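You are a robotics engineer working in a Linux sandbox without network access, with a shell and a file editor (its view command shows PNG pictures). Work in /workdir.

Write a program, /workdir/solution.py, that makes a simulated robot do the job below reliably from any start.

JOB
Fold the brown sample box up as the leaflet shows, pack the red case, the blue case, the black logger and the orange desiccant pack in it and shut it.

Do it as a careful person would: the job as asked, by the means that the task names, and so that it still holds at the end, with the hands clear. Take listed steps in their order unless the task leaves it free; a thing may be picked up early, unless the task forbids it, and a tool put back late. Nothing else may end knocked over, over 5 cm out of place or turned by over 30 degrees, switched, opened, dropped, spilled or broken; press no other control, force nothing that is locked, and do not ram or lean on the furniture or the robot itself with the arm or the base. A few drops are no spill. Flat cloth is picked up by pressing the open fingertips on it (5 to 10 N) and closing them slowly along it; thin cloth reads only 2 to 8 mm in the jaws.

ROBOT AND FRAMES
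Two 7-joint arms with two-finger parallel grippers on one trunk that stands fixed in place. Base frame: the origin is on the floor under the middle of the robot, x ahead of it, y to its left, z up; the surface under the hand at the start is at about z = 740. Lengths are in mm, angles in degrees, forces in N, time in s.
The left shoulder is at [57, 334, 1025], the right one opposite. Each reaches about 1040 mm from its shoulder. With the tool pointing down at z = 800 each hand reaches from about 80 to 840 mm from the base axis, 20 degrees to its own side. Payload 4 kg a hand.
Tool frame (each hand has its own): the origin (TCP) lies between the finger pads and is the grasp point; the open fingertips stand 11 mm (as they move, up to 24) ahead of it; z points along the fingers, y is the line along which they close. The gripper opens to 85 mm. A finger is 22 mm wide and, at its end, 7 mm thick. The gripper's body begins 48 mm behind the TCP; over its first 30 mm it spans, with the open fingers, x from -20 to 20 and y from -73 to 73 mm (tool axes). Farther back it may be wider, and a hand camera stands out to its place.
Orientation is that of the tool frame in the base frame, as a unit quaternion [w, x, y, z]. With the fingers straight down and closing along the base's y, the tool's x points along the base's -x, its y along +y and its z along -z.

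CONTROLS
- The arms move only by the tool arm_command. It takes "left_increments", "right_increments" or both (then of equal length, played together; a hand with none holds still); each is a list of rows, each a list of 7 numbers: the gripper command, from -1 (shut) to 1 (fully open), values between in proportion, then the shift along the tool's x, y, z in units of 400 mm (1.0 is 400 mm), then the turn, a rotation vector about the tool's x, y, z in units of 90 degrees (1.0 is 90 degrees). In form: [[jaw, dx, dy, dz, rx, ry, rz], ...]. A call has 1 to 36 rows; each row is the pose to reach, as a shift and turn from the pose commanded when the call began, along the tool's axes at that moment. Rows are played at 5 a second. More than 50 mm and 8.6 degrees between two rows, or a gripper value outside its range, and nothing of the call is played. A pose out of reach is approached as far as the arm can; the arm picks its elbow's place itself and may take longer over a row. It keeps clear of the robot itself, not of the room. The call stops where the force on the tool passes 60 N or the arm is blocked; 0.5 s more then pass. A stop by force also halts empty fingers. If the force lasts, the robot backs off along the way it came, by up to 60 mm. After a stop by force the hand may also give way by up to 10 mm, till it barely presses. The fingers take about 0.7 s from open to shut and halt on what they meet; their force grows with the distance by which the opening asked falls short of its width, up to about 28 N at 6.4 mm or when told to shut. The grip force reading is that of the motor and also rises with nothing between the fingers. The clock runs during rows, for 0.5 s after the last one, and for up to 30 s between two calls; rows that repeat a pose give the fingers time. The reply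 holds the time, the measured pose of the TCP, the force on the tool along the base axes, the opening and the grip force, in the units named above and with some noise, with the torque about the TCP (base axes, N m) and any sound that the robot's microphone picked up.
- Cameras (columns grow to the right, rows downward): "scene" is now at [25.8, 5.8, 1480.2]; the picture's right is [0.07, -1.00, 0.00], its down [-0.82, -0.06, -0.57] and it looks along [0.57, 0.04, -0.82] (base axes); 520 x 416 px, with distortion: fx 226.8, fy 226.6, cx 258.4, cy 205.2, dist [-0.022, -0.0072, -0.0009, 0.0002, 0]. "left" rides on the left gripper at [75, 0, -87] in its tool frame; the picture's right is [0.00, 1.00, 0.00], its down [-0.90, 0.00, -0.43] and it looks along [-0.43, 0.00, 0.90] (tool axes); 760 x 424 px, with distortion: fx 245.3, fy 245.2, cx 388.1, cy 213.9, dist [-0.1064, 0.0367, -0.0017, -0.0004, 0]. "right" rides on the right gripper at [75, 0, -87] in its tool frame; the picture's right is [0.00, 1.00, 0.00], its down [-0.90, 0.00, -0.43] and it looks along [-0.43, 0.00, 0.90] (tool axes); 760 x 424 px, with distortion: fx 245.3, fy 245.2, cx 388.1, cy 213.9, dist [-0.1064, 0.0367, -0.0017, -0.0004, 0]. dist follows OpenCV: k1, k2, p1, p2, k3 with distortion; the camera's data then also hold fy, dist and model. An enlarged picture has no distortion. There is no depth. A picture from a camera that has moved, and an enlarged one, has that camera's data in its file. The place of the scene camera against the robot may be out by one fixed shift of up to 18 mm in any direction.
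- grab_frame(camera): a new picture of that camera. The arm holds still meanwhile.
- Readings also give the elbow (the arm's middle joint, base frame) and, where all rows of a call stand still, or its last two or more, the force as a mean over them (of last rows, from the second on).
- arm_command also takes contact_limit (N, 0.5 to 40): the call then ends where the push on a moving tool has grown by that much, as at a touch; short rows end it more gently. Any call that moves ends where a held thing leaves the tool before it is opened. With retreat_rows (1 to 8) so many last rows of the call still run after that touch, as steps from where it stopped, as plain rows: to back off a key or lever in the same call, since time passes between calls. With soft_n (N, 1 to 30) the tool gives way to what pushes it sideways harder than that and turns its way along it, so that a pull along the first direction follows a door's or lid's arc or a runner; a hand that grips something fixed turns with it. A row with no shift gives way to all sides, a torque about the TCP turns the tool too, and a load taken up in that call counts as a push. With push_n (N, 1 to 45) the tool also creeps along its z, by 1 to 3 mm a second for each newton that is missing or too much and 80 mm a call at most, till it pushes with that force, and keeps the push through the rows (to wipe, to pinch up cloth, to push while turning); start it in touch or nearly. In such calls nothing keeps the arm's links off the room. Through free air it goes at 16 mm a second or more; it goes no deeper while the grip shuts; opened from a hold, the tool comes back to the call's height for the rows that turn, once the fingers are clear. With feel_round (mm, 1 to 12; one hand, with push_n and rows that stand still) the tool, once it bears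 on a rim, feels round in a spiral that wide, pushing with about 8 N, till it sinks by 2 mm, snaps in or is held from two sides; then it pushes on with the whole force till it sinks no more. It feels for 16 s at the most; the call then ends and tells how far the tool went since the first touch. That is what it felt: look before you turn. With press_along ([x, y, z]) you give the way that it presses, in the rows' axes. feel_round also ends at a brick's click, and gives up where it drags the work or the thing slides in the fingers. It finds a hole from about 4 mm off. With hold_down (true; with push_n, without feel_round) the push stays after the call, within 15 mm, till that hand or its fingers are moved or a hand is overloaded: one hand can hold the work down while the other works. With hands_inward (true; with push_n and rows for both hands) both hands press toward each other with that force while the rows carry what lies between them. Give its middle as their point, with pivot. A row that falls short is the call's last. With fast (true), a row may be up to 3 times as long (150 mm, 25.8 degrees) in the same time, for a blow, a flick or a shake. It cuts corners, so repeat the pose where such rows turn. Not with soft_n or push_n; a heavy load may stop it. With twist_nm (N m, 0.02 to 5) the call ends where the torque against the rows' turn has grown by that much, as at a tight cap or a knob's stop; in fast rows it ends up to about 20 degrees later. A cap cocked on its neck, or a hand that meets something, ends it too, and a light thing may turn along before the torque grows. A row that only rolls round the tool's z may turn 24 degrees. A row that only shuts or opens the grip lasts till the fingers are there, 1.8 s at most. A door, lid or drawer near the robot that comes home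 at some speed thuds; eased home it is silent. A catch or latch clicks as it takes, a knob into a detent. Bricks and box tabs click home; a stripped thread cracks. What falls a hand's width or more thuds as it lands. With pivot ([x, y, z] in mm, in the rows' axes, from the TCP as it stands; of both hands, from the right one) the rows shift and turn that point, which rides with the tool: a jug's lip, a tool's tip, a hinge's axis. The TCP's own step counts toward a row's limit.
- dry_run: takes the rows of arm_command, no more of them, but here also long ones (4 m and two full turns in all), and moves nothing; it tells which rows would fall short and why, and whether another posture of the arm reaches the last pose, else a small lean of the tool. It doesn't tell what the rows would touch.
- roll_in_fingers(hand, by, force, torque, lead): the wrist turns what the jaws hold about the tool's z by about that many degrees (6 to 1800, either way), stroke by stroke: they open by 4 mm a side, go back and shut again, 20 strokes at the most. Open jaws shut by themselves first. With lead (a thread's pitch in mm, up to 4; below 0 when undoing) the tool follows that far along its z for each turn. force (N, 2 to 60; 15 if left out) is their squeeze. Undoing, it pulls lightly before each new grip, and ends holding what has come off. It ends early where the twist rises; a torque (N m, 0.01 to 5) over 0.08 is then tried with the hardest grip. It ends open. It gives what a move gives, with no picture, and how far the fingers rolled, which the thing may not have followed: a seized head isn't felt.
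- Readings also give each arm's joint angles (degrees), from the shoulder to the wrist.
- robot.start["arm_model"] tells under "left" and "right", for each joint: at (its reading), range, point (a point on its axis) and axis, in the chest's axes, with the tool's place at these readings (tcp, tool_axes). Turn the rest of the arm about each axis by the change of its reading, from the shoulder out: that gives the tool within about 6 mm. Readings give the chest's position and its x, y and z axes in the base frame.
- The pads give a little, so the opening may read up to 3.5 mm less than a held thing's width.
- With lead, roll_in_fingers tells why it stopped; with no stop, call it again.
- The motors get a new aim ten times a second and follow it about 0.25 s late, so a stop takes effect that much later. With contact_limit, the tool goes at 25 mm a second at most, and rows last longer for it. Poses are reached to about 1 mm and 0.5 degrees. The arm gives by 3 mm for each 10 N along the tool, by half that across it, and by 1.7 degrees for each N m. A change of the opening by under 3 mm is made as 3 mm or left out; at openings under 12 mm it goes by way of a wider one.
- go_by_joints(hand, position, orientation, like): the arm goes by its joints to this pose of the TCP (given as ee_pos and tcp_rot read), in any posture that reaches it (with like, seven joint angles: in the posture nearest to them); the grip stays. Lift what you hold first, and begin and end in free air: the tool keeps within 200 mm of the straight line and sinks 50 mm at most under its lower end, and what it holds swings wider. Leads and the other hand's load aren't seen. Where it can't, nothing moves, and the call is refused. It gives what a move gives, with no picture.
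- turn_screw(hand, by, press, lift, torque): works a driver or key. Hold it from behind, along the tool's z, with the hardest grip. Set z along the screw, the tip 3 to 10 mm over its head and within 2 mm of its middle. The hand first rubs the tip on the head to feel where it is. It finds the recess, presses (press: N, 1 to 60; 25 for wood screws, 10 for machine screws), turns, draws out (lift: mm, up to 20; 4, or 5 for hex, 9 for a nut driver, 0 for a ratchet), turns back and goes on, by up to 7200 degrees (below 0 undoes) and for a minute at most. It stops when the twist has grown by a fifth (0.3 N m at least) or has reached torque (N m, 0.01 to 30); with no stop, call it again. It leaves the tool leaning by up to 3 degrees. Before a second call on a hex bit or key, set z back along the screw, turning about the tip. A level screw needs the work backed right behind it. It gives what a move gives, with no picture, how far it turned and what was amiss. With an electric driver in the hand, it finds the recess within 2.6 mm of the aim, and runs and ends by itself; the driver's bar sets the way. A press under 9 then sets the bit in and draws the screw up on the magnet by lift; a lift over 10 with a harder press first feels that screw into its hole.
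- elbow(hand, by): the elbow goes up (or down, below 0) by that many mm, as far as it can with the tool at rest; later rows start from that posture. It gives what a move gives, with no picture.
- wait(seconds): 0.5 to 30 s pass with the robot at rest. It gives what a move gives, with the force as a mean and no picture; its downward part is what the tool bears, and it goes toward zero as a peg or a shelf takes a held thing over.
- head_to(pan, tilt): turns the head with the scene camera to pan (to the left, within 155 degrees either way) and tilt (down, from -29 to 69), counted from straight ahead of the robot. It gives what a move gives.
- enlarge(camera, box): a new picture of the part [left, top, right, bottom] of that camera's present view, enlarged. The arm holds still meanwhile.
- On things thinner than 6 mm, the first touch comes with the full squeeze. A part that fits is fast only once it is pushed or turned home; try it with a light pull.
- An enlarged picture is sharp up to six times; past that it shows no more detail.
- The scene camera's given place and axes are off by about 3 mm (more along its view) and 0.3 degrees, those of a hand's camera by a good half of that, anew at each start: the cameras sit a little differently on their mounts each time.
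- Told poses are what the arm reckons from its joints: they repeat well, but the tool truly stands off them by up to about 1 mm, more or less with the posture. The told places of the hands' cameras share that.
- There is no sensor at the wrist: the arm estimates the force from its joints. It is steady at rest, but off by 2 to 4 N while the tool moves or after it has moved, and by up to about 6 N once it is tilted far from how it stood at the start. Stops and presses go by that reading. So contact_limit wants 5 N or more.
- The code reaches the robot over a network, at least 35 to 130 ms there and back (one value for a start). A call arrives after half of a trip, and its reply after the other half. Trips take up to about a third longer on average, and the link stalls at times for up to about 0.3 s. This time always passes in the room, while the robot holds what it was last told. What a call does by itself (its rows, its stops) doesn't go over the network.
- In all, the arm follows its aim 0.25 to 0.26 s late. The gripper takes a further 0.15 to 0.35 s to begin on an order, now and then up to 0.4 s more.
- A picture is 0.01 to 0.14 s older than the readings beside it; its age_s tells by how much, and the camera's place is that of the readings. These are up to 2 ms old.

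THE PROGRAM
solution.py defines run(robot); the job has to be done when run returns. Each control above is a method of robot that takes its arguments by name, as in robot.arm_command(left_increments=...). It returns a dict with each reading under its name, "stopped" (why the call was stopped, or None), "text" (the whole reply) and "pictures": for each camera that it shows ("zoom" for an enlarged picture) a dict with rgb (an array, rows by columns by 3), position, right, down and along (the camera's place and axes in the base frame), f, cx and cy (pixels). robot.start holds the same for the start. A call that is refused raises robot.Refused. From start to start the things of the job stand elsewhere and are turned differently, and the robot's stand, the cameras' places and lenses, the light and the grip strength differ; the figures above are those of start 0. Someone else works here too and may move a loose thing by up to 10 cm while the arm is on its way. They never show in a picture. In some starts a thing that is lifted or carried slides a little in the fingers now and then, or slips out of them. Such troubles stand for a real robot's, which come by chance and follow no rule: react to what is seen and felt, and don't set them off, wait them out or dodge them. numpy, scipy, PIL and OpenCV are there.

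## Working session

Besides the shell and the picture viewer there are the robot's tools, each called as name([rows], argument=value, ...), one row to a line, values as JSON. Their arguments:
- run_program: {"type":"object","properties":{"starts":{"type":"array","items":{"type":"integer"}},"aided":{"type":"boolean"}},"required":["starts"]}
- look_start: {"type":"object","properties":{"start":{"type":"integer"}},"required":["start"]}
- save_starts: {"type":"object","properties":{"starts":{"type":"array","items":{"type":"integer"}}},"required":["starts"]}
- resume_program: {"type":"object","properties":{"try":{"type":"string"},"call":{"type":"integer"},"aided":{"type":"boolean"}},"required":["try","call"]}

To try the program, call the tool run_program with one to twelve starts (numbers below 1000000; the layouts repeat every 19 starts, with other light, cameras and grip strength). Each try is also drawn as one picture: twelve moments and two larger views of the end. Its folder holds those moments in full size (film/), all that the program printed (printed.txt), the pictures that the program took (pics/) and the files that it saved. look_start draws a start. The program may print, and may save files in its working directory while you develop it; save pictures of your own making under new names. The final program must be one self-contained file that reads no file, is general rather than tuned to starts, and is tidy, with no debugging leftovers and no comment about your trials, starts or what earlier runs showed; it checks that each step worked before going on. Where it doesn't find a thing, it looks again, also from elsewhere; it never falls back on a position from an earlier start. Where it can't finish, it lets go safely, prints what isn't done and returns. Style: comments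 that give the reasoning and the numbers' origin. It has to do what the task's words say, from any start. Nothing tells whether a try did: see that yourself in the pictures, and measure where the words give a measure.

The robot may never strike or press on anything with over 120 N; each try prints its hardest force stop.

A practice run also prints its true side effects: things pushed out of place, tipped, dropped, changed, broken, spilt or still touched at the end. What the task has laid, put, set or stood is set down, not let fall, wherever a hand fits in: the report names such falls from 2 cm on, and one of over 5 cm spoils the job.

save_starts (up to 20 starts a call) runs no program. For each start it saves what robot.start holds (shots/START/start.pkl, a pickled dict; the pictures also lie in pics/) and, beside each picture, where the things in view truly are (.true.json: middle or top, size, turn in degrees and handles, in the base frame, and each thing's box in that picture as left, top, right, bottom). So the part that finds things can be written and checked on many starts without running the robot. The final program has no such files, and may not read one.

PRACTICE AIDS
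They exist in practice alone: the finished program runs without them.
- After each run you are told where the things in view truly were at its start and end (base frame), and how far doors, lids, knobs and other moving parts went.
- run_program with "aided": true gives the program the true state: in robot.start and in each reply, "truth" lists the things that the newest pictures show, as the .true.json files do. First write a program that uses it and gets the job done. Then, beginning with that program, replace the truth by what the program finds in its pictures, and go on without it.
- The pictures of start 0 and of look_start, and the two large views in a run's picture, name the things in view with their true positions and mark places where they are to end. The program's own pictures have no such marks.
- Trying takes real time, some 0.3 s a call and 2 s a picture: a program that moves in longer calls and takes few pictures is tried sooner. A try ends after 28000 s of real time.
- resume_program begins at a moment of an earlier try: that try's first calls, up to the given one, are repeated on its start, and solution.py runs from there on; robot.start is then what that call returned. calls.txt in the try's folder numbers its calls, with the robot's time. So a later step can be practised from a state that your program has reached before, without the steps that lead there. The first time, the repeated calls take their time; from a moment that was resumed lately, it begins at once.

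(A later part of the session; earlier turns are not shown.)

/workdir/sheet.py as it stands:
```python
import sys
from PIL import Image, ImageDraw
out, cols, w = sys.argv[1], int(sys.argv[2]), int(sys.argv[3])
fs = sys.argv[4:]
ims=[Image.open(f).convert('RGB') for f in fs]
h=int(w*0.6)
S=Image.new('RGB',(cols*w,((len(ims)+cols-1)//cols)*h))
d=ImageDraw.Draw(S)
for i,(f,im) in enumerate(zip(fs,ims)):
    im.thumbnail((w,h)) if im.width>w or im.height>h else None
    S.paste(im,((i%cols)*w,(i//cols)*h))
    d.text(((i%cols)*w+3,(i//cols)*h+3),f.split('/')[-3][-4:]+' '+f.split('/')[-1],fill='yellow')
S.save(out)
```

run_program(starts=[1956,1957,1958,1959,1960,1961,1962,1963,1964,1965,1966,1967], aided=false)

```text
start 1956: the program ran to its end; ended at 933 s after 528 calls; force stops 0; side effects: none; picture: runs/093_start1956/film.png
truly, at the start (base frame, mm): brown sample box middle [479.0, -130.0, 741.0], turned 176.0 degrees; red case middle [416.0, 157.0, 755.0], turned -92.0 degrees; brown sample box inside top [479.0, -132.0, 743.0], turned 176.0 degrees; blue case middle [487.0, 151.0, 755.0], turned -99.0 degrees; black logger middle [559.0, 144.0, 754.0], turned -93.0 degrees; orange desiccant pack middle [631.0, 138.0, 755.0], turned -97.0 degrees; brown sample box back wall middle [471.0, -236.0, 741.0], turned to -0.0 degrees (shut 90.0, open 0.0); brown sample box left back ear middle [586.0, -244.0, 741.0], turned to 0.0 degrees (shut 90.0, open 0.0); brown sample box lid middle [463.0, -336.0, 741.0], turned to 0.0 degrees (shut 90.0, open 0.0); brown sample box left lid wing middle [568.0, -347.0, 741.0], turned to 0.0 degrees (shut 90.0, open 0.0); brown sample box left side middle [594.0, -139.0, 741.0], turned to 0.0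 degrees (shut 90.0, open 0.0); brown sample box right back ear middle [356.0, -226.0, 741.0], turned to 0.0 degrees (shut 90.0, open 0.0); leaflet middle [774.0, -179.0, 873.0], turned -94.0 degrees; brown sample box right lid wing middle [358.0, -331.0, 741.0], turned to 0.0 degrees (shut 90.0, open 0.0); brown sample box lid flap middle [456.0, -432.0, 741.0], turned to 0.0 degrees (shut 90.0, open 0.0); brown sample box right side middle [363.0, -122.0, 741.0], turned to 0.0 degrees (shut 90.0, open 0.0)
truly, at the end (base frame, mm): brown sample box middle [451.0, -117.0, 741.0], turned 179.0 degrees; goods board middle [520.0, 148.0, 743.0], turned -95.0 degrees; brown sample box wall top middle [452.0, -39.0, 789.0], turned to 92.1 degrees (shut 90.0, open 0.0); brown sample box back wall middle [450.0, -200.0, 766.0], turned to 87.3 degrees (shut 90.0, open 0.0); brown sample box front wall middle [452.0, -36.0, 766.0], turned to 89.4 degrees (shut 90.0, open 0.0); brown sample box right back ear middle [385.0, -195.0, 766.0], turned to 89.4 degrees (shut 90.0, open 0.0); brown sample box lid flap middle [452.0, -47.0, 772.0], turned to 87.5 degrees (shut 90.0, open 0.0); brown sample box inner wall middle [452.0, -43.0, 766.0], turned to 87.1 degrees (shut 90.0, open 0.0); brown sample box right front ear middle [390.0, -38.0, 766.0], turned to 89.6 degrees (shut 90.0, open 0.0); brown sample box lid middle [451.0, -125.0, 790.0], turned to 92.0 degrees (shut 90.0, open 0.0); brown sample box left lid wing middle [537.0, -123.0, 772.0], turned to 94.8 degrees (shut 90.0, open 0.0); brown sample box right lid wing middle [365.0, -120.0, 772.0], turned to 94.3 degrees (shut 90.0, open 0.0); brown sample box left side middle [543.0, -119.0, 766.0], turned to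 89.5 degrees (shut 90.0, open 0.0); brown sample box right side middle [359.0, -116.0, 766.0], turned to 89.6 degrees (shut 90.0, open 0.0); manifold y valve middle [582.0, 429.0, 785.0], turned 90.0 degrees; leaflet middle [774.0, -179.0, 873.0], turned -94.0 degrees
truly, parts that move: brown sample box back wall turns from 90 (shut) to 0 (open) degrees: -0 at the start, -2.1 to 90.5 on the way, 87.3 at the end; brown sample box left back ear turns from 90 (shut) to 0 (open) degrees: 0 at the start, -27.9 to 145.3 on the way, 89.4 at the end; brown sample box lid turns from 90 (shut) to 0 (open) degrees: 0 at the start, -0.2 to 92 on the way, 92 at the end; brown sample box left lid wing turns from 90 (shut) to 0 (open) degrees: 0 at the start, 0 to 160.5 on the way, 94.8 at the end; brown sample box left side turns from 90 (shut) to 0 (open) degrees: 0 at the start, 0 to 146.6 on the way, 89.5 at the end; brown sample box right back ear turns from 90 (shut) to 0 (open) degrees: 0 at the start, -67.8 to 143.1 on the way, 89.4 at the end; brown sample box right lid wing turns from 90 (shut) to 0 (open) degrees: 0 at the start, 0 to 159.6 on the way, 94.3 at the end; brown sample box lid flap turns from 90 (shut) to 0 (open) degrees: 0 at the start, -2.8 to 105.8 on the way, 87.5 at the end
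packing the black logger: the jaws missed the black logger
The box is folded, packed and shut.

start 1957: the program ran to its end; ended at 971 s after 552 calls; force stops 0; side effects: none; picture: runs/093_start1957/film.png
truly, at the start (base frame, mm): brown sample box middle [483.0, -78.0, 741.0], turned 161.0 degrees; red case middle [706.0, 182.0, 755.0], turned 55.0 degrees; brown sample box inside top [482.0, -80.0, 743.0], turned 161.0 degrees; blue case middle [649.0, 226.0, 755.0], turned 48.0 degrees; black logger middle [592.0, 270.0, 754.0], turned 54.0 degrees; orange desiccant pack middle [536.0, 314.0, 755.0], turned 50.0 degrees; manifold y valve middle [632.0, 479.0, 785.0], turned 90.0 degrees; manifold y valve middle [632.0, 551.0, 785.0], turned 90.0 degrees; brown sample box back wall middle [448.0, -178.0, 741.0], turned to -0.0 degrees (shut 90.0, open 0.0); goods board middle [621.0, 248.0, 743.0], turned 52.0 degrees; manifold y valve middle [732.0, 479.0, 785.0], turned 90.0 degrees; brown sample box right back ear middle [339.0, -139.0, 741.0], turned to 0.0 degrees (shut 90.0, open 0.0); brown sample box right side middle [374.0, -40.0, 741.0], turned to 0.0 degrees (shut 90.0, open 0.0); brown sample box left back ear middle [557.0, -215.0, 741.0], turned to 0.0 degrees (shut 90.0, open 0.0); brown sample box lid middle [415.0, -273.0, 741.0], turned to 0.0 degrees (shut 90.0, open 0.0); brown sample box left side middle [592.0, -116.0, 741.0], turned to 0.0 degrees (shut 90.0, open 0.0)
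truly, at the end (base frame, mm): brown sample box middle [425.0, -139.0, 741.0], turned 179.0 degrees; brown sample box wall top middle [426.0, -60.0, 789.0], turned to 92.4 degrees (shut 90.0, open 0.0); brown sample box back wall middle [424.0, -221.0, 766.0], turned to 87.4 degrees (shut 90.0, open 0.0); brown sample box front wall middle [426.0, -57.0, 766.0], turned to 89.4 degrees (shut 90.0, open 0.0); brown sample box inner wall middle [426.0, -64.0, 766.0], turned to 86.8 degrees (shut 90.0, open 0.0); brown sample box right back ear middle [359.0, -216.0, 766.0], turned to 89.4 degrees (shut 90.0, open 0.0); brown sample box lid flap middle [426.0, -68.0, 768.0], turned to 86.3 degrees (shut 90.0, open 0.0); brown sample box right front ear middle [363.0, -59.0, 766.0], turned to 89.6 degrees (shut 90.0, open 0.0); brown sample box lid middle [425.0, -146.0, 788.0], turned to 93.3 degrees (shut 90.0, open 0.0); brown sample box left lid wing middle [511.0, -144.0, 770.0], turned to 94.2 degrees (shut 90.0, open 0.0); brown sample box right lid wing middle [340.0, -142.0, 770.0], turned to 96.6 degrees (shut 90.0, open 0.0); brown sample box left side middle [517.0, -140.0, 766.0], turned to 89.5 degrees (shut 90.0, open 0.0); brown sample box right side middle [333.0, -138.0, 766.0], turned to 89.5 degrees (shut 90.0, open 0.0); goods board middle [621.0, 248.0, 743.0], turned 52.0 degrees; leaflet middle [735.0, -175.0, 873.0], turned -96.0 degrees; manifold y valve middle [632.0, 479.0, 785.0], turned 90.0 degrees
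truly, parts that move: brown sample box back wall turns from 90 (shut) to 0 (open) degrees: -0 at the start, -2.1 to 90.5 on the way, 87.4 at the end; brown sample box right back ear turns from 90 (shut) to 0 (open) degrees: 0 at the start, -47.9 to 141.5 on the way, 89.4 at the end; brown sample box right side turns from 90 (shut) to 0 (open) degrees: 0 at the start, 0 to 151.6 on the way, 89.5 at the end; brown sample box left back ear turns from 90 (shut) to 0 (open) degrees: 0 at the start, -25.2 to 146.9 on the way, 89.4 at the end; brown sample box lid turns from 90 (shut) to 0 (open) degrees: 0 at the start, -0.2 to 93.3 on the way, 93.3 at the end; brown sample box left side turns from 90 (shut) to 0 (open) degrees: 0 at the start, 0 to 145.2 on the way, 89.5 at the end; brown sample box front wall turns from 90 (shut) to 0 (open) degrees: -0 at the start, -0.2 to 90.6 on the way, 89.4 at the end; brown sample box right lid wing turns from 90 (shut) to 0 (open) degrees: 0 at the start, 0 to 162.1 on the way, 96.6 at the end
The box is folded, packed and shut.

start 1958: the program ran to its end; ended at 896 s after 506 calls; force stops 0; side effects: none; picture: runs/093_start1958/film.png
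truly, at the start (base frame, mm): brown sample box middle [504.0, -157.0, 741.0], turned -179.0 degrees; red case middle [476.0, 166.0, 755.0], turned -88.0 degrees; brown sample box inside top [504.0, -159.0, 743.0], turned -179.0 degrees; blue case middle [548.0, 165.0, 755.0], turned -95.0 degrees; black logger middle [620.0, 164.0, 754.0], turned -89.0 degrees; orange desiccant pack middle [692.0, 164.0, 755.0], turned -93.0 degrees; manifold y valve middle [632.0, 429.0, 785.0], turned 90.0 degrees; manifold y valve middle [632.0, 501.0, 785.0], turned 90.0 degrees; manifold y valve middle [732.0, 429.0, 785.0], turned 90.0 degrees; goods board middle [584.0, 165.0, 743.0], turned -91.0 degrees; valve board middle [685.0, 465.0, 751.0], turned -90.0 degrees; manifold y valve middle [732.0, 501.0, 785.0], turned 90.0 degrees; brown sample box right side middle [388.0, -160.0, 741.0], turned to 0.0 degrees (shut 90.0, open 0.0); brown sample box right front ear middle [385.0, -53.0, 741.0], turned to -0.0 degrees (shut 90.0, open 0.0); brown sample box front wall middle [501.0, -52.0, 741.0], turned to -0.0 degrees (shut 90.0, open 0.0); brown sample box right back ear middle [391.0, -266.0, 741.0], turned to 0.0 degrees (shut 90.0, open 0.0)
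truly, at the end (base frame, mm): brown sample box middle [453.0, -126.0, 741.0], turned 179.0 degrees; brown sample box wall top middle [454.0, -47.0, 789.0], turned to 92.5 degrees (shut 90.0, open 0.0); brown sample box back wall middle [451.0, -209.0, 766.0], turned to 87.4 degrees (shut 90.0, open 0.0); goods board middle [584.0, 165.0, 743.0], turned -91.0 degrees; brown sample box front wall middle [454.0, -44.0, 766.0], turned to 89.4 degrees (shut 90.0, open 0.0); brown sample box inner wall middle [454.0, -51.0, 766.0], turned to 86.6 degrees (shut 90.0, open 0.0); brown sample box right back ear middle [387.0, -203.0, 766.0], turned to 89.4 degrees (shut 90.0, open 0.0); brown sample box lid flap middle [454.0, -56.0, 769.0], turned to 86.7 degrees (shut 90.0, open 0.0); brown sample box right front ear middle [392.0, -47.0, 766.0], turned to 89.6 degrees (shut 90.0, open 0.0); brown sample box lid middle [453.0, -133.0, 789.0], turned to 92.9 degrees (shut 90.0, open 0.0); brown sample box left lid wing middle [538.0, -132.0, 771.0], turned to 94.5 degrees (shut 90.0, open 0.0); brown sample box right lid wing middle [367.0, -129.0, 771.0], turned to 95.3 degrees (shut 90.0, open 0.0); brown sample box left side middle [544.0, -128.0, 766.0], turned to 89.5 degrees (shut 90.0, open 0.0); brown sample box right side middle [361.0, -124.0, 766.0], turned to 89.5 degrees (shut 90.0, open 0.0); leaflet middle [776.0, -190.0, 873.0], turned -101.0 degrees; manifold y valve middle [632.0, 429.0, 785.0], turned 90.0 degrees
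truly, parts that move: brown sample box right side turns from 90 (shut) to 0 (open) degrees: 0 at the start, 0 to 156.8 on the way, 89.5 at the end; brown sample box right front ear turns from 90 (shut) to 0 (open) degrees: -0 at the start, -65.5 to 143.9 on the way, 89.6 at the end; brown sample box front wall turns from 90 (shut) to 0 (open) degrees: -0 at the start, -0.2 to 90.5 on the way, 89.4 at the end; brown sample box right back ear turns from 90 (shut) to 0 (open) degrees: 0 at the start, -65.4 to 141.1 on the way, 89.4 at the end; brown sample box back wall turns from 90 (shut) to 0 (open) degrees: -0 at the start, -2.1 to 90.5 on the way, 87.4 at the end; brown sample box wall top turns from 90 (shut) to 0 (open) degrees: -0 at the start, -1.8 to 95 on the way, 92.5 at the end; brown sample box inner wall turns from 90 (shut) to 0 (open) degrees: -0 at the start, -0 to 124.9 on the way, 86.6 at the end; brown sample box left side turns from 90 (shut) to 0 (open) degrees: 0 at the start, 0 to 145.9 on the way, 89.5 at the end
The box is folded, packed and shut.

start 1959: the program ran to its end; ended at 937 s after 504 calls; force stops 0; side effects: none; picture: runs/093_start1959/film.png
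truly, at the start (base frame, mm): brown sample box middle [461.0, -155.0, 741.0], turned 148.0 degrees; red case middle [422.0, 135.0, 755.0], turned -79.0 degrees; brown sample box inside top [460.0, -156.0, 743.0], turned 148.0 degrees; blue case middle [494.0, 145.0, 755.0], turned -86.0 degrees; black logger middle [565.0, 155.0, 754.0], turned -80.0 degrees; orange desiccant pack middle [636.0, 165.0, 755.0], turned -84.0 degrees; brown sample box left side middle [559.0, -216.0, 741.0], turned to 0.0 degrees (shut 90.0, open 0.0); brown sample box left back ear middle [503.0, -305.0, 741.0], turned to 0.0 degrees (shut 90.0, open 0.0); brown sample box back wall middle [405.0, -244.0, 741.0], turned to -0.0 degrees (shut 90.0, open 0.0); brown sample box left front ear middle [616.0, -125.0, 741.0], turned to -0.0 degrees (shut 90.0, open 0.0); brown sample box front wall middle [517.0, -65.0, 741.0], turned to -0.0 degrees (shut 90.0, open 0.0); brown sample box wall top middle [532.0, -42.0, 741.0], turned to -0.0 degrees (shut 90.0, open 0.0); goods board middle [529.0, 150.0, 743.0], turned -82.0 degrees; brown sample box right side middle [363.0, -93.0, 741.0], turned to 0.0 degrees (shut 90.0, open 0.0); leaflet middle [785.0, -160.0, 873.0], turned -94.0 degrees; brown sample box inner wall middle [546.0, -19.0, 741.0], turned to -0.0 degrees (shut 90.0, open 0.0)
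truly, at the end (base frame, mm): brown sample box middle [440.0, -127.0, 741.0], turned 178.0 degrees; goods board middle [529.0, 150.0, 743.0], turned -82.0 degrees; brown sample box wall top middle [442.0, -48.0, 789.0], turned to 92.4 degrees (shut 90.0, open 0.0); brown sample box back wall middle [437.0, -209.0, 766.0], turned to 87.4 degrees (shut 90.0, open 0.0); brown sample box front wall middle [442.0, -45.0, 766.0], turned to 89.4 degrees (shut 90.0, open 0.0); brown sample box inner wall middle [442.0, -52.0, 766.0], turned to 86.8 degrees (shut 90.0, open 0.0); brown sample box lid flap middle [441.0, -56.0, 770.0], turned to 86.9 degrees (shut 90.0, open 0.0); brown sample box right back ear middle [373.0, -203.0, 766.0], turned to 89.4 degrees (shut 90.0, open 0.0); brown sample box right front ear middle [379.0, -47.0, 766.0], turned to 89.6 degrees (shut 90.0, open 0.0); brown sample box lid middle [439.0, -134.0, 789.0], turned to 92.7 degrees (shut 90.0, open 0.0); brown sample box left lid wing middle [525.0, -133.0, 771.0], turned to 95.1 degrees (shut 90.0, open 0.0); brown sample box right lid wing middle [354.0, -128.0, 771.0], turned to 94.4 degrees (shut 90.0, open 0.0); brown sample box left side middle [531.0, -129.0, 766.0], turned to 89.5 degrees (shut 90.0, open 0.0); brown sample box right side middle [348.0, -124.0, 766.0], turned to 89.6 degrees (shut 90.0, open 0.0); manifold y valve middle [582.0, 429.0, 785.0], turned 90.0 degrees; manifold y valve middle [682.0, 429.0, 785.0], turned 90.0 degrees
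truly, parts that move: brown sample box left side turns from 90 (shut) to 0 (open) degrees: 0 at the start, 0 to 145.7 on the way, 89.5 at the end; brown sample box left back ear turns from 90 (shut) to 0 (open) degrees: 0 at the start, -26.6 to 146.8 on the way, 89.4 at the end; brown sample box back wall turns from 90 (shut) to 0 (open) degrees: -0 at the start, -1.7 to 90.5 on the way, 87.4 at the end; brown sample box left front ear turns from 90 (shut) to 0 (open) degrees: -0 at the start, -26.6 to 147.4 on the way, 89.6 at the end; brown sample box front wall turns from 90 (shut) to 0 (open) degrees: -0 at the start, -0.2 to 90.6 on the way, 89.4 at the end; brown sample box wall top turns from 90 (shut) to 0 (open) degrees: -0 at the start, -1.7 to 95 on the way, 92.4 at the end; brown sample box right side turns from 90 (shut) to 0 (open) degrees: 0 at the start, 0 to 155 on the way, 89.6 at the end; brown sample box inner wall turns from 90 (shut) to 0 (open) degrees: -0 at the start, -0 to 125.7 on the way, 86.8 at the end
The box is folded, packed and shut.

start 1960: the program ran to its end; ended at 975 s after 526 calls; force stops 0; side effects: none; picture: runs/093_start1960/film.png
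truly, at the start (base frame, mm): brown sample box middle [432.0, -142.0, 741.0], turned -156.0 degrees; red case middle [633.0, 176.0, 755.0], turned 100.0 degrees; brown sample box inside top [433.0, -144.0, 743.0], turned -156.0 degrees; blue case middle [562.0, 166.0, 755.0], turned 93.0 degrees; black logger middle [490.0, 157.0, 754.0], turned 99.0 degrees; orange desiccant pack middle [419.0, 148.0, 755.0], turned 95.0 degrees; goods board middle [526.0, 162.0, 743.0], turned 97.0 degrees; manifold y valve middle [582.0, 429.0, 785.0], turned 90.0 degrees; brown sample box back wall middle [476.0, -239.0, 741.0], turned to -0.0 degrees (shut 90.0, open 0.0); brown sample box right side middle [327.0, -190.0, 741.0], turned to 0.0 degrees (shut 90.0, open 0.0); brown sample box front wall middle [389.0, -46.0, 741.0], turned to -0.0 degrees (shut 90.0, open 0.0); brown sample box left side middle [538.0, -94.0, 741.0], turned to 0.0 degrees (shut 90.0, open 0.0); brown sample box right back ear middle [371.0, -286.0, 741.0], turned to 0.0 degrees (shut 90.0, open 0.0); brown sample box wall top middle [377.0, -21.0, 741.0], turned to -0.0 degrees (shut 90.0, open 0.0); manifold y valve middle [682.0, 429.0, 785.0], turned 90.0 degrees; brown sample box left back ear middle [581.0, -190.0, 741.0], turned to 0.0 degrees (shut 90.0, open 0.0)
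truly, at the end (base frame, mm): brown sample box middle [435.0, -129.0, 741.0], turned 179.0 degrees; goods board middle [526.0, 162.0, 743.0], turned 97.0 degrees; brown sample box wall top middle [437.0, -50.0, 789.0], turned to 91.9 degrees (shut 90.0, open 0.0); brown sample box back wall middle [434.0, -212.0, 766.0], turned to 87.5 degrees (shut 90.0, open 0.0); brown sample box front wall middle [437.0, -47.0, 766.0], turned to 89.4 degrees (shut 90.0, open 0.0); brown sample box inner wall middle [437.0, -54.0, 766.0], turned to 87.3 degrees (shut 90.0, open 0.0); brown sample box right back ear middle [369.0, -206.0, 766.0], turned to 89.4 degrees (shut 90.0, open 0.0); brown sample box lid flap middle [436.0, -59.0, 766.0], turned to 85.7 degrees (shut 90.0, open 0.0); brown sample box right front ear middle [374.0, -50.0, 766.0], turned to 89.6 degrees (shut 90.0, open 0.0); brown sample box lid middle [435.0, -136.0, 787.0], turned to 94.0 degrees (shut 90.0, open 0.0); brown sample box left lid wing middle [521.0, -135.0, 769.0], turned to 94.7 degrees (shut 90.0, open 0.0); brown sample box right lid wing middle [349.0, -132.0, 769.0], turned to 93.0 degrees (shut 90.0, open 0.0); brown sample box left side middle [527.0, -130.0, 766.0], turned to 89.5 degrees (shut 90.0, open 0.0); brown sample box right side middle [344.0, -128.0, 766.0], turned to 89.5 degrees (shut 90.0, open 0.0); leaflet middle [741.0, -208.0, 873.0], turned -86.0 degrees; manifold y valve middle [582.0, 429.0, 785.0], turned 90.0 degrees
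truly, parts that move: brown sample box back wall turns from 90 (shut) to 0 (open) degrees: -0 at the start, -1.8 to 90.5 on the way, 87.5 at the end; brown sample box right side turns from 90 (shut) to 0 (open) degrees: 0 at the start, 0 to 152.7 on the way, 89.5 at the end; brown sample box front wall turns from 90 (shut) to 0 (open) degrees: -0 at the start, -0.2 to 90.6 on the way, 89.4 at the end; brown sample box left side turns from 90 (shut) to 0 (open) degrees: 0 at the start, 0 to 146.1 on the way, 89.5 at the end; brown sample box right back ear turns from 90 (shut) to 0 (open) degrees: 0 at the start, -51.7 to 143.7 on the way, 89.4 at the end; brown sample box wall top turns from 90 (shut) to 0 (open) degrees: -0 at the start, -3.3 to 93.8 on the way, 91.9 at the end; brown sample box left back ear turns from 90 (shut) to 0 (open) degrees: 0 at the start, -27.7 to 144.7 on the way, 89.4 at the end; brown sample box right front ear turns from 90 (shut) to 0 (open) degrees: -0 at the start, -51.8 to 145 on the way, 89.6 at the end
The box is folded, packed and shut.

start 1961: the program ran to its end; ended at 984 s after 547 calls; force stops 0; side effects: none; picture: runs/093_start1961/film.png
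truly, at the start (base frame, mm): brown sample box middle [470.0, -160.0, 741.0], turned -156.0 degrees; red case middle [733.0, 135.0, 755.0], turned 82.0 degrees; brown sample box inside top [470.0, -162.0, 743.0], turned -156.0 degrees; blue case middle [662.0, 148.0, 755.0], turned 75.0 degrees; black logger middle [592.0, 162.0, 754.0], turned 81.0 degrees; orange desiccant pack middle [521.0, 176.0, 755.0], turned 77.0 degrees; brown sample box front wall middle [427.0, -64.0, 741.0], turned to -0.0 degrees (shut 90.0, open 0.0); brown sample box wall top middle [416.0, -39.0, 741.0], turned to -0.0 degrees (shut 90.0, open 0.0); brown sample box right side middle [364.0, -207.0, 741.0], turned to 0.0 degrees (shut 90.0, open 0.0); brown sample box right front ear middle [321.0, -109.0, 741.0], turned to -0.0 degrees (shut 90.0, open 0.0); brown sample box inner wall middle [405.0, -14.0, 741.0], turned to 0.0 degrees (shut 90.0, open 0.0); goods board middle [627.0, 155.0, 743.0], turned 79.0 degrees; brown sample box left side middle [575.0, -113.0, 741.0], turned to 0.0 degrees (shut 90.0, open 0.0); manifold y valve middle [632.0, 429.0, 785.0], turned 90.0 degrees; brown sample box back wall middle [513.0, -257.0, 741.0], turned to -0.0 degrees (shut 90.0, open 0.0); brown sample box left front ear middle [532.0, -15.0, 741.0], turned to -0.0 degrees (shut 90.0, open 0.0)
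truly, at the end (base frame, mm): brown sample box middle [477.0, -95.0, 741.0], turned -180.0 degrees; brown sample box wall top middle [477.0, -16.0, 790.0], turned to 90.2 degrees (shut 90.0, open 0.0); brown sample box back wall middle [477.0, -177.0, 766.0], turned to 87.3 degrees (shut 90.0, open 0.0); brown sample box front wall middle [477.0, -13.0, 766.0], turned to 89.4 degrees (shut 90.0, open 0.0); brown sample box lid flap middle [477.0, -24.0, 773.0], turned to 87.9 degrees (shut 90.0, open 0.0); brown sample box inner wall middle [477.0, -20.0, 766.0], turned to 89.0 degrees (shut 90.0, open 0.0); brown sample box right back ear middle [412.0, -173.0, 766.0], turned to 89.4 degrees (shut 90.0, open 0.0); brown sample box right front ear middle [414.0, -16.0, 766.0], turned to 89.6 degrees (shut 90.0, open 0.0); goods board middle [627.0, 155.0, 743.0], turned 79.0 degrees; brown sample box lid middle [477.0, -102.0, 791.0], turned to 91.6 degrees (shut 90.0, open 0.0); brown sample box left lid wing middle [562.0, -98.0, 773.0], turned to 94.6 degrees (shut 90.0, open 0.0); brown sample box right lid wing middle [392.0, -99.0, 773.0], turned to 95.7 degrees (shut 90.0, open 0.0); brown sample box left side middle [569.0, -94.0, 766.0], turned to 89.2 degrees (shut 90.0, open 0.0); brown sample box right side middle [385.0, -95.0, 766.0], turned to 89.3 degrees (shut 90.0, open 0.0); manifold y valve middle [632.0, 429.0, 785.0], turned 90.0 degrees; leaflet middle [826.0, -166.0, 873.0], turned -95.0 degrees
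truly, parts that move: brown sample box front wall turns from 90 (shut) to 0 (open) degrees: -0 at the start, -0.2 to 90.6 on the way, 89.4 at the end; brown sample box wall top turns from 90 (shut) to 0 (open) degrees: -0 at the start, -3.3 to 92.3 on the way, 90.2 at the end; brown sample box right side turns from 90 (shut) to 0 (open) degrees: 0 at the start, 0 to 154.9 on the way, 89.3 at the end; brown sample box right front ear turns from 90 (shut) to 0 (open) degrees: -0 at the start, -59.6 to 145.3 on the way, 89.6 at the end; brown sample box inner wall turns from 90 (shut) to 0 (open) degrees: 0 at the start, 0 to 125 on the way, 89 at the end; brown sample box left side turns from 90 (shut) to 0 (open) degrees: 0 at the start, 0 to 146.6 on the way, 89.2 at the end; brown sample box back wall turns from 90 (shut) to 0 (open) degrees: -0 at the start, -1.6 to 90.5 on the way, 87.3 at the end; brown sample box left front ear turns from 90 (shut) to 0 (open) degrees: -0 at the start, -27.9 to 146.1 on the way, 89.6 at the end
The box is folded, packed and shut.

start 1962: the program ran to its end; ended at 944 s after 512 calls; force stops 0; side effects: none; picture: runs/093_start1962/film.png
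truly, at the start (base frame, mm): brown sample box middle [533.0, -80.0, 741.0], turned 157.0 degrees; red case middle [508.0, 195.0, 755.0], turned -79.0 degrees; brown sample box inside top [532.0, -81.0, 743.0], turned 157.0 degrees; blue case middle [579.0, 205.0, 755.0], turned -86.0 degrees; black logger middle [650.0, 215.0, 754.0], turned -80.0 degrees; orange desiccant pack middle [721.0, 226.0, 755.0], turned -84.0 degrees; manifold y valve middle [682.0, 479.0, 785.0], turned 90.0 degrees; goods board middle [614.0, 210.0, 743.0], turned -82.0 degrees; brown sample box right side middle [426.0, -34.0, 741.0], turned to 0.0 degrees (shut 90.0, open 0.0); brown sample box right back ear middle [385.0, -131.0, 741.0], turned to 0.0 degrees (shut 90.0, open 0.0); brown sample box back wall middle [491.0, -177.0, 741.0], turned to -0.0 degrees (shut 90.0, open 0.0); manifold y valve middle [682.0, 551.0, 785.0], turned 90.0 degrees; manifold y valve middle [782.0, 479.0, 785.0], turned 90.0 degrees; brown sample box right lid wing middle [353.0, -231.0, 741.0], turned to 0.0 degrees (shut 90.0, open 0.0); brown sample box right front ear middle [469.0, 64.0, 741.0], turned to -0.0 degrees (shut 90.0, open 0.0); brown sample box lid middle [452.0, -270.0, 741.0], turned to -0.0 degrees (shut 90.0, open 0.0)
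truly, at the end (base frame, mm): brown sample box middle [505.0, -76.0, 741.0], turned -179.0 degrees; brown sample box wall top middle [505.0, 2.0, 789.0], turned to 92.4 degrees (shut 90.0, open 0.0); goods board middle [614.0, 210.0, 743.0], turned -82.0 degrees; brown sample box back wall middle [506.0, -159.0, 766.0], turned to 87.4 degrees (shut 90.0, open 0.0); brown sample box front wall middle [504.0, 6.0, 766.0], turned to 89.4 degrees (shut 90.0, open 0.0); brown sample box lid flap middle [505.0, -6.0, 770.0], turned to 87.0 degrees (shut 90.0, open 0.0); brown sample box inner wall middle [505.0, -1.0, 766.0], turned to 86.8 degrees (shut 90.0, open 0.0); brown sample box right front ear middle [442.0, 2.0, 766.0], turned to 89.6 degrees (shut 90.0, open 0.0); brown sample box lid middle [505.0, -83.0, 790.0], turned to 92.5 degrees (shut 90.0, open 0.0); brown sample box left lid wing middle [591.0, -79.0, 771.0], turned to 94.9 degrees (shut 90.0, open 0.0); brown sample box right lid wing middle [419.0, -81.0, 771.0], turned to 93.3 degrees (shut 90.0, open 0.0); brown sample box left side middle [597.0, -75.0, 766.0], turned to 89.5 degrees (shut 90.0, open 0.0); brown sample box right side middle [414.0, -77.0, 766.0], turned to 89.6 degrees (shut 90.0, open 0.0); manifold y valve middle [682.0, 479.0, 785.0], turned 90.0 degrees; leaflet middle [845.0, -112.0, 873.0], turned -80.0 degrees; manifold y valve middle [782.0, 479.0, 785.0], turned 90.0 degrees
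truly, parts that move: brown sample box right side turns from 90 (shut) to 0 (open) degrees: 0 at the start, 0 to 155.8 on the way, 89.6 at the end; brown sample box right back ear turns from 90 (shut) to 0 (open) degrees: 0 at the start, -62.4 to 143.8 on the way, 89.4 at the end; brown sample box back wall turns from 90 (shut) to 0 (open) degrees: -0 at the start, -2.1 to 90.5 on the way, 87.4 at the end; brown sample box right lid wing turns from 90 (shut) to 0 (open) degrees: 0 at the start, 0 to 157.9 on the way, 93.3 at the end; brown sample box right front ear turns from 90 (shut) to 0 (open) degrees: -0 at the start, -62.5 to 145 on the way, 89.6 at the end; brown sample box lid turns from 90 (shut) to 0 (open) degrees: -0 at the start, -0.2 to 92.5 on the way, 92.5 at the end; brown sample box front wall turns from 90 (shut) to 0 (open) degrees: -0 at the start, -0.2 to 90.6 on the way, 89.4 at the end; brown sample box left back ear turns from 90 (shut) to 0 (open) degrees: 0 at the start, -26.7 to 144.6 on the way, 89.4 at the end
The box is folded, packed and shut.

start 1963: the program ran to its end; ended at 975 s after 530 calls; force stops 0; side effects: none; picture: runs/093_start1963/film.png
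truly, at the start (base frame, mm): brown sample box middle [362.0, -241.0, 741.0], turned -164.0 degrees; red case middle [687.0, 35.0, 755.0], turned 85.0 degrees; brown sample box inside top [363.0, -243.0, 743.0], turned -164.0 degrees; blue case middle [616.0, 44.0, 755.0], turned 78.0 degrees; black logger middle [544.0, 54.0, 754.0], turned 84.0 degrees; orange desiccant pack middle [473.0, 63.0, 755.0], turned 80.0 degrees; goods board middle [580.0, 49.0, 743.0], turned 82.0 degrees; manifold y valve middle [532.0, 329.0, 785.0], turned 90.0 degrees; manifold y valve middle [632.0, 329.0, 785.0], turned 90.0 degrees; leaflet middle [655.0, -294.0, 873.0], turned -89.0 degrees; manifold y valve middle [532.0, 401.0, 785.0], turned 90.0 degrees; brown sample box left side middle [473.0, -208.0, 741.0], turned to 0.0 degrees (shut 90.0, open 0.0); brown sample box left back ear middle [503.0, -309.0, 741.0], turned to 0.0 degrees (shut 90.0, open 0.0); valve board middle [585.0, 365.0, 751.0], turned -90.0 degrees; manifold y valve middle [632.0, 401.0, 785.0], turned 90.0 degrees; brown sample box left front ear middle [443.0, -105.0, 741.0], turned to -0.0 degrees (shut 90.0, open 0.0)
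truly, at the end (base frame, mm): brown sample box middle [371.0, -161.0, 741.0], turned -180.0 degrees; brown sample box wall top middle [371.0, -83.0, 789.0], turned to 92.3 degrees (shut 90.0, open 0.0); brown sample box back wall middle [372.0, -244.0, 766.0], turned to 87.3 degrees (shut 90.0, open 0.0); brown sample box front wall middle [371.0, -79.0, 766.0], turned to 89.4 degrees (shut 90.0, open 0.0); brown sample box lid flap middle [371.0, -91.0, 772.0], turned to 87.5 degrees (shut 90.0, open 0.0); brown sample box right back ear middle [307.0, -240.0, 766.0], turned to 89.4 degrees (shut 90.0, open 0.0); brown sample box inner wall middle [371.0, -86.0, 766.0], turned to 86.8 degrees (shut 90.0, open 0.0); brown sample box right front ear middle [308.0, -83.0, 766.0], turned to 89.6 degrees (shut 90.0, open 0.0); brown sample box lid middle [371.0, -168.0, 790.0], turned to 92.0 degrees (shut 90.0, open 0.0); goods board middle [580.0, 49.0, 743.0], turned 82.0 degrees; brown sample box left lid wing middle [457.0, -164.0, 772.0], turned to 94.8 degrees (shut 90.0, open 0.0); brown sample box right lid wing middle [285.0, -165.0, 772.0], turned to 94.0 degrees (shut 90.0, open 0.0); brown sample box left side middle [463.0, -161.0, 766.0], turned to 89.5 degrees (shut 90.0, open 0.0); brown sample box right side middle [279.0, -162.0, 766.0], turned to 89.5 degrees (shut 90.0, open 0.0); leaflet middle [655.0, -294.0, 873.0], turned -89.0 degrees; manifold y valve middle [532.0, 329.0, 785.0], turned 90.0 degrees
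truly, parts that move: brown sample box left side turns from 90 (shut) to 0 (open) degrees: 0 at the start, 0 to 149.1 on the way, 89.5 at the end; brown sample box left back ear turns from 90 (shut) to 0 (open) degrees: 0 at the start, -37.7 to 145.8 on the way, 89.4 at the end; brown sample box left front ear turns from 90 (shut) to 0 (open) degrees: -0 at the start, -37.7 to 145.3 on the way, 89.6 at the end; brown sample box back wall turns from 90 (shut) to 0 (open) degrees: -0 at the start, -1.1 to 90.5 on the way, 87.3 at the end; brown sample box right lid wing turns from 90 (shut) to 0 (open) degrees: 0 at the start, 0 to 159 on the way, 94 at the end; brown sample box lid turns from 90 (shut) to 0 (open) degrees: 0 at the start, -0.4 to 92 on the way, 92 at the end; brown sample box lid flap turns from 90 (shut) to 0 (open) degrees: 0 at the start, -3.1 to 102.8 on the way, 87.5 at the end; brown sample box right back ear turns from 90 (shut) to 0 (open) degrees: 0 at the start, -49.9 to 144.3 on the way, 89.4 at the end
The box is folded, packed and shut.

start 1964: the program ran to its end; ended at 938 s after 544 calls; force stops 0; side effects: none; picture: runs/093_start1964/film.png
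truly, at the start (base frame, mm): brown sample box middle [495.0, -130.0, 741.0], turned 167.0 degrees; red case middle [574.0, 129.0, 755.0], turned -86.0 degrees; brown sample box inside top [494.0, -132.0, 743.0], turned 167.0 degrees; blue case middle [646.0, 130.0, 755.0], turned -93.0 degrees; black logger middle [718.0, 132.0, 754.0], turned -87.0 degrees; orange desiccant pack middle [790.0, 134.0, 755.0], turned -91.0 degrees; brown sample box inner wall middle [531.0, 26.0, 741.0], turned to 0.0 degrees (shut 90.0, open 0.0); goods board middle [682.0, 131.0, 743.0], turned -89.0 degrees; brown sample box wall top middle [525.0, 0.0, 741.0], turned to -0.0 degrees (shut 90.0, open 0.0); brown sample box front wall middle [519.0, -27.0, 741.0], turned to -0.0 degrees (shut 90.0, open 0.0); brown sample box right front ear middle [406.0, 1.0, 741.0], turned to -0.0 degrees (shut 90.0, open 0.0); manifold y valve middle [632.0, 429.0, 785.0], turned 90.0 degrees; brown sample box right side middle [382.0, -104.0, 741.0], turned to 0.0 degrees (shut 90.0, open 0.0); brown sample box back wall middle [471.0, -233.0, 741.0], turned to -0.0 degrees (shut 90.0, open 0.0); brown sample box right back ear middle [359.0, -207.0, 741.0], turned to 0.0 degrees (shut 90.0, open 0.0); brown sample box left front ear middle [631.0, -51.0, 741.0], turned to -0.0 degrees (shut 90.0, open 0.0)
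truly, at the end (base frame, mm): brown sample box middle [457.0, -125.0, 741.0], turned 180.0 degrees; brown sample box wall top middle [457.0, -47.0, 789.0], turned to 92.4 degrees (shut 90.0, open 0.0); brown sample box back wall middle [456.0, -208.0, 766.0], turned to 87.4 degrees (shut 90.0, open 0.0); brown sample box front wall middle [457.0, -43.0, 766.0], turned to 89.4 degrees (shut 90.0, open 0.0); brown sample box inner wall middle [457.0, -50.0, 766.0], turned to 86.8 degrees (shut 90.0, open 0.0); brown sample box lid flap middle [457.0, -55.0, 768.0], turned to 86.3 degrees (shut 90.0, open 0.0); brown sample box right front ear middle [395.0, -46.0, 766.0], turned to 89.6 degrees (shut 90.0, open 0.0); brown sample box lid middle [457.0, -132.0, 788.0], turned to 93.4 degrees (shut 90.0, open 0.0); goods board middle [682.0, 131.0, 743.0], turned -89.0 degrees; brown sample box left lid wing middle [543.0, -130.0, 770.0], turned to 93.4 degrees (shut 90.0, open 0.0); brown sample box right lid wing middle [371.0, -129.0, 770.0], turned to 93.5 degrees (shut 90.0, open 0.0); brown sample box left side middle [548.0, -126.0, 766.0], turned to 89.5 degrees (shut 90.0, open 0.0); brown sample box right side middle [365.0, -124.0, 766.0], turned to 89.6 degrees (shut 90.0, open 0.0); leaflet middle [763.0, -198.0, 873.0], turned -90.0 degrees; manifold y valve middle [632.0, 429.0, 785.0], turned 90.0 degrees; manifold y valve middle [732.0, 429.0, 785.0], turned 90.0 degrees
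truly, parts that move: brown sample box inner wall turns from 90 (shut) to 0 (open) degrees: 0 at the start, 0 to 124.7 on the way, 86.8 at the end; brown sample box wall top turns from 90 (shut) to 0 (open) degrees: -0 at the start, -3.3 to 95 on the way, 92.4 at the end; brown sample box front wall turns from 90 (shut) to 0 (open) degrees: -0 at the start, -0.2 to 90.6 on the way, 89.4 at the end; brown sample box right front ear turns from 90 (shut) to 0 (open) degrees: -0 at the start, -51.3 to 144.2 on the way, 89.6 at the end; brown sample box right side turns from 90 (shut) to 0 (open) degrees: 0 at the start, 0 to 152.6 on the way, 89.6 at the end; brown sample box back wall turns from 90 (shut) to 0 (open) degrees: -0 at the start, -1.9 to 90.5 on the way, 87.4 at the end; brown sample box right back ear turns from 90 (shut) to 0 (open) degrees: 0 at the start, -51.2 to 143.5 on the way, 89.4 at the end; brown sample box left front ear turns from 90 (shut) to 0 (open) degrees: -0 at the start, -27.4 to 145.9 on the way, 89.6 at the end
packing the orange pack: the jaws missed the orange pack
The box is folded, packed and shut.

start 1965: the program ran to its end; ended at 1001 s after 519 calls; force stops 1, the hardest at 60 N; side effects: none; picture: runs/093_start1965/film.png
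truly, at the start (base frame, mm): brown sample box middle [491.0, -186.0, 741.0], turned -177.0 degrees; red case middle [558.0, 140.0, 755.0], turned -67.0 degrees; brown sample box inside top [491.0, -188.0, 743.0], turned -177.0 degrees; blue case middle [626.0, 164.0, 755.0], turned -74.0 degrees; black logger middle [693.0, 189.0, 754.0], turned -68.0 degrees; orange desiccant pack middle [761.0, 213.0, 755.0], turned -72.0 degrees; goods board middle [660.0, 176.0, 743.0], turned -70.0 degrees; brown sample box front wall middle [485.0, -81.0, 741.0], turned to -0.0 degrees (shut 90.0, open 0.0); manifold y valve middle [632.0, 429.0, 785.0], turned 90.0 degrees; brown sample box wall top middle [483.0, -53.0, 741.0], turned to -0.0 degrees (shut 90.0, open 0.0); brown sample box right front ear middle [369.0, -85.0, 741.0], turned to -0.0 degrees (shut 90.0, open 0.0); brown sample box right side middle [375.0, -193.0, 741.0], turned to 0.0 degrees (shut 90.0, open 0.0); brown sample box inner wall middle [482.0, -26.0, 741.0], turned to -0.0 degrees (shut 90.0, open 0.0); brown sample box left front ear middle [600.0, -73.0, 741.0], turned to -0.0 degrees (shut 90.0, open 0.0); brown sample box left side middle [606.0, -180.0, 741.0], turned to 0.0 degrees (shut 90.0, open 0.0); brown sample box back wall middle [496.0, -292.0, 741.0], turned to -0.0 degrees (shut 90.0, open 0.0)
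truly, at the end (base frame, mm): brown sample box middle [462.0, -114.0, 741.0], turned -180.0 degrees; brown sample box wall top middle [462.0, -35.0, 789.0], turned to 92.1 degrees (shut 90.0, open 0.0); brown sample box back wall middle [462.0, -196.0, 766.0], turned to 87.5 degrees (shut 90.0, open 0.0); brown sample box front wall middle [462.0, -32.0, 766.0], turned to 89.4 degrees (shut 90.0, open 0.0); brown sample box inner wall middle [462.0, -39.0, 766.0], turned to 87.0 degrees (shut 90.0, open 0.0); brown sample box lid flap middle [462.0, -44.0, 765.0], turned to 85.3 degrees (shut 90.0, open 0.0); brown sample box right front ear middle [399.0, -35.0, 766.0], turned to 89.6 degrees (shut 90.0, open 0.0); brown sample box lid middle [462.0, -121.0, 787.0], turned to 94.4 degrees (shut 90.0, open 0.0); goods board middle [660.0, 176.0, 743.0], turned -70.0 degrees; brown sample box left lid wing middle [548.0, -118.0, 768.0], turned to 93.7 degrees (shut 90.0, open 0.0); brown sample box right lid wing middle [376.0, -118.0, 768.0], turned to 93.2 degrees (shut 90.0, open 0.0); brown sample box left side middle [554.0, -114.0, 766.0], turned to 89.6 degrees (shut 90.0, open 0.0); brown sample box right side middle [370.0, -114.0, 766.0], turned to 89.6 degrees (shut 90.0, open 0.0); manifold y valve middle [632.0, 429.0, 785.0], turned 90.0 degrees; leaflet middle [791.0, -184.0, 873.0], turned -78.0 degrees; manifold y valve middle [732.0, 429.0, 785.0], turned 90.0 degrees
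truly, parts that move: brown sample box front wall turns from 90 (shut) to 0 (open) degrees: -0 at the start, -0.2 to 90.6 on the way, 89.4 at the end; brown sample box wall top turns from 90 (shut) to 0 (open) degrees: -0 at the start, -1.5 to 95 on the way, 92.1 at the end; brown sample box right front ear turns from 90 (shut) to 0 (open) degrees: -0 at the start, -57.4 to 145.9 on the way, 89.6 at the end; brown sample box right side turns from 90 (shut) to 0 (open) degrees: 0 at the start, 0 to 154.3 on the way, 89.6 at the end; brown sample box inner wall turns from 90 (shut) to 0 (open) degrees: -0 at the start, -0 to 125.8 on the way, 87 at the end; brown sample box left front ear turns from 90 (shut) to 0 (open) degrees: -0 at the start, -27.9 to 145.8 on the way, 89.6 at the end; brown sample box left side turns from 90 (shut) to 0 (open) degrees: 0 at the start, 0 to 146.6 on the way, 89.6 at the end; brown sample box back wall turns from 90 (shut) to 0 (open) degrees: -0 at the start, -1.8 to 90.5 on the way, 87.5 at the end
folding the near side: the left hand was stopped: stopped in row 2 (right hand): the force on the tool passed its limit at 60 N (the readings are from after the stop); the commanded pose is now the measured one
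The box is folded, packed and shut.

start 1966: the program ran to its end; ended at 965 s after 534 calls; force stops 0; side effects: none; picture: runs/093_start1966/film.png
truly, at the start (base frame, mm): brown sample box middle [458.0, -215.0, 741.0], turned 169.0 degrees; red case middle [601.0, 157.0, 755.0], turned -106.0 degrees; brown sample box inside top [458.0, -217.0, 743.0], turned 169.0 degrees; blue case middle [669.0, 133.0, 755.0], turned -113.0 degrees; black logger middle [737.0, 109.0, 754.0], turned -107.0 degrees; orange desiccant pack middle [805.0, 85.0, 755.0], turned -111.0 degrees; brown sample box left side middle [572.0, -237.0, 741.0], turned to 0.0 degrees (shut 90.0, open 0.0); brown sample box left back ear middle [552.0, -340.0, 741.0], turned to 0.0 degrees (shut 90.0, open 0.0); brown sample box left front ear middle [592.0, -131.0, 741.0], turned to -0.0 degrees (shut 90.0, open 0.0); brown sample box back wall middle [439.0, -319.0, 741.0], turned to -0.0 degrees (shut 90.0, open 0.0); brown sample box front wall middle [478.0, -111.0, 741.0], turned to -0.0 degrees (shut 90.0, open 0.0); brown sample box wall top middle [483.0, -85.0, 741.0], turned to -0.0 degrees (shut 90.0, open 0.0); leaflet middle [779.0, -219.0, 873.0], turned -82.0 degrees; brown sample box inner wall middle [488.0, -58.0, 741.0], turned to 0.0 degrees (shut 90.0, open 0.0); brown sample box right side middle [345.0, -194.0, 741.0], turned to 0.0 degrees (shut 90.0, open 0.0); brown sample box left lid wing middle [523.0, -441.0, 741.0], turned to 0.0 degrees (shut 90.0, open 0.0)
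truly, at the end (base frame, mm): brown sample box middle [464.0, -102.0, 741.0], turned -179.0 degrees; brown sample box wall top middle [463.0, -24.0, 789.0], turned to 92.5 degrees (shut 90.0, open 0.0); brown sample box back wall middle [464.0, -185.0, 766.0], turned to 87.4 degrees (shut 90.0, open 0.0); brown sample box front wall middle [463.0, -20.0, 766.0], turned to 89.4 degrees (shut 90.0, open 0.0); brown sample box inner wall middle [463.0, -28.0, 766.0], turned to 86.6 degrees (shut 90.0, open 0.0); brown sample box lid flap middle [463.0, -32.0, 767.0], turned to 86.1 degrees (shut 90.0, open 0.0); brown sample box right front ear middle [400.0, -25.0, 766.0], turned to 89.6 degrees (shut 90.0, open 0.0); brown sample box lid middle [464.0, -109.0, 788.0], turned to 93.6 degrees (shut 90.0, open 0.0); brown sample box right lid wing middle [378.0, -108.0, 770.0], turned to 93.8 degrees (shut 90.0, open 0.0); brown sample box left lid wing middle [550.0, -106.0, 770.0], turned to 92.7 degrees (shut 90.0, open 0.0); brown sample box right side middle [372.0, -103.0, 766.0], turned to 89.5 degrees (shut 90.0, open 0.0); brown sample box left side middle [555.0, -101.0, 766.0], turned to 89.5 degrees (shut 90.0, open 0.0); goods board middle [703.0, 121.0, 743.0], turned -109.0 degrees; manifold y valve middle [632.0, 379.0, 785.0], turned 90.0 degrees; leaflet middle [779.0, -219.0, 873.0], turned -82.0 degrees; manifold y valve middle [632.0, 451.0, 785.0], turned 90.0 degrees
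truly, parts that move: brown sample box left side turns from 90 (shut) to 0 (open) degrees: 0 at the start, 0 to 146.9 on the way, 89.5 at the end; brown sample box left back ear turns from 90 (shut) to 0 (open) degrees: 0 at the start, -28.4 to 147.1 on the way, 89.4 at the end; brown sample box left front ear turns from 90 (shut) to 0 (open) degrees: -0 at the start, -28.5 to 144.7 on the way, 89.6 at the end; brown sample box back wall turns from 90 (shut) to 0 (open) degrees: -0 at the start, -1.5 to 90.5 on the way, 87.4 at the end; brown sample box front wall turns from 90 (shut) to 0 (open) degrees: -0 at the start, -0.2 to 90.6 on the way, 89.4 at the end; brown sample box wall top turns from 90 (shut) to 0 (open) degrees: -0 at the start, -0.5 to 95 on the way, 92.5 at the end; brown sample box inner wall turns from 90 (shut) to 0 (open) degrees: 0 at the start, 0 to 123.1 on the way, 86.6 at the end; brown sample box right side turns from 90 (shut) to 0 (open) degrees: 0 at the start, 0 to 153.3 on the way, 89.5 at the end
The box is folded, packed and shut.

start 1967: the program ran to its end; ended at 901 s after 507 calls; force stops 0; side effects: none; picture: runs/093_start1967/film.png
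truly, at the start (base frame, mm): brown sample box middle [445.0, -183.0, 741.0], turned 149.0 degrees; red case middle [432.0, 126.0, 755.0], turned -74.0 degrees; brown sample box inside top [445.0, -184.0, 743.0], turned 149.0 degrees; blue case middle [502.0, 143.0, 755.0], turned -81.0 degrees; black logger middle [572.0, 160.0, 754.0], turned -75.0 degrees; orange desiccant pack middle [642.0, 176.0, 755.0], turned -79.0 degrees; goods board middle [537.0, 151.0, 743.0], turned -77.0 degrees; brown sample box front wall middle [499.0, -92.0, 741.0], turned to -0.0 degrees (shut 90.0, open 0.0); brown sample box wall top middle [513.0, -68.0, 741.0], turned to -0.0 degrees (shut 90.0, open 0.0); brown sample box left front ear middle [600.0, -149.0, 741.0], turned to -0.0 degrees (shut 90.0, open 0.0); brown sample box inner wall middle [527.0, -45.0, 741.0], turned to 0.0 degrees (shut 90.0, open 0.0); brown sample box left side middle [545.0, -241.0, 741.0], turned to 0.0 degrees (shut 90.0, open 0.0); leaflet middle [739.0, -205.0, 873.0], turned -88.0 degrees; manifold y valve middle [582.0, 429.0, 785.0], turned 90.0 degrees; brown sample box right front ear middle [401.0, -31.0, 741.0], turned to -0.0 degrees (shut 90.0, open 0.0); brown sample box right side middle [346.0, -124.0, 741.0], turned to 0.0 degrees (shut 90.0, open 0.0)
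truly, at the end (base frame, mm): brown sample box middle [428.0, -129.0, 741.0], turned 179.0 degrees; brown sample box wall top middle [429.0, -51.0, 789.0], turned to 92.6 degrees (shut 90.0, open 0.0); goods board middle [537.0, 151.0, 743.0], turned -77.0 degrees; brown sample box back wall middle [427.0, -212.0, 766.0], turned to 87.3 degrees (shut 90.0, open 0.0); brown sample box front wall middle [429.0, -48.0, 766.0], turned to 89.4 degrees (shut 90.0, open 0.0); brown sample box lid flap middle [429.0, -59.0, 771.0], turned to 87.3 degrees (shut 90.0, open 0.0); brown sample box inner wall middle [429.0, -55.0, 766.0], turned to 86.6 degrees (shut 90.0, open 0.0); brown sample box right front ear middle [367.0, -50.0, 766.0], turned to 89.6 degrees (shut 90.0, open 0.0); brown sample box lid middle [428.0, -137.0, 790.0], turned to 92.2 degrees (shut 90.0, open 0.0); brown sample box left lid wing middle [513.0, -135.0, 772.0], turned to 94.5 degrees (shut 90.0, open 0.0); brown sample box right lid wing middle [342.0, -132.0, 772.0], turned to 93.1 degrees (shut 90.0, open 0.0); brown sample box left side middle [520.0, -131.0, 766.0], turned to 89.5 degrees (shut 90.0, open 0.0); brown sample box right side middle [336.0, -128.0, 766.0], turned to 89.6 degrees (shut 90.0, open 0.0); leaflet middle [739.0, -205.0, 873.0], turned -88.0 degrees; manifold y valve middle [582.0, 429.0, 785.0], turned 90.0 degrees; manifold y valve middle [682.0, 429.0, 785.0], turned 90.0 degrees
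truly, parts that move: brown sample box front wall turns from 90 (shut) to 0 (open) degrees: -0 at the start, -0.2 to 90.6 on the way, 89.4 at the end; brown sample box wall top turns from 90 (shut) to 0 (open) degrees: -0 at the start, -3.3 to 95 on the way, 92.6 at the end; brown sample box left front ear turns from 90 (shut) to 0 (open) degrees: -0 at the start, -27.9 to 146.7 on the way, 89.6 at the end; brown sample box inner wall turns from 90 (shut) to 0 (open) degrees: 0 at the start, 0 to 125.7 on the way, 86.6 at the end; brown sample box left side turns from 90 (shut) to 0 (open) degrees: 0 at the start, 0 to 146.7 on the way, 89.5 at the end; brown sample box right front ear turns from 90 (shut) to 0 (open) degrees: -0 at the start, -52.5 to 143.3 on the way, 89.6 at the end; brown sample box right side turns from 90 (shut) to 0 (open) degrees: 0 at the start, 0 to 152.9 on the way, 89.6 at the end; brown sample box back wall turns from 90 (shut) to 0 (open) degrees: -0 at the start, -1.7 to 90.5 on the way, 87.3 at the end
The box is folded, packed and shut.
```

```bash
cd /workdir; python3 sheet.py v/a.png 3 640 $(for d in runs/093_start*; do ls $d/pics/*_zoom.png | tail -4 | head -1; done); python3 sheet.py v/b.png 3 640 $(for d in runs/093_start*; do ls $d/pics/*_zoom.png | tail -1; done); cmp solution.py final_093.py && echo same
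```

```text
same
```

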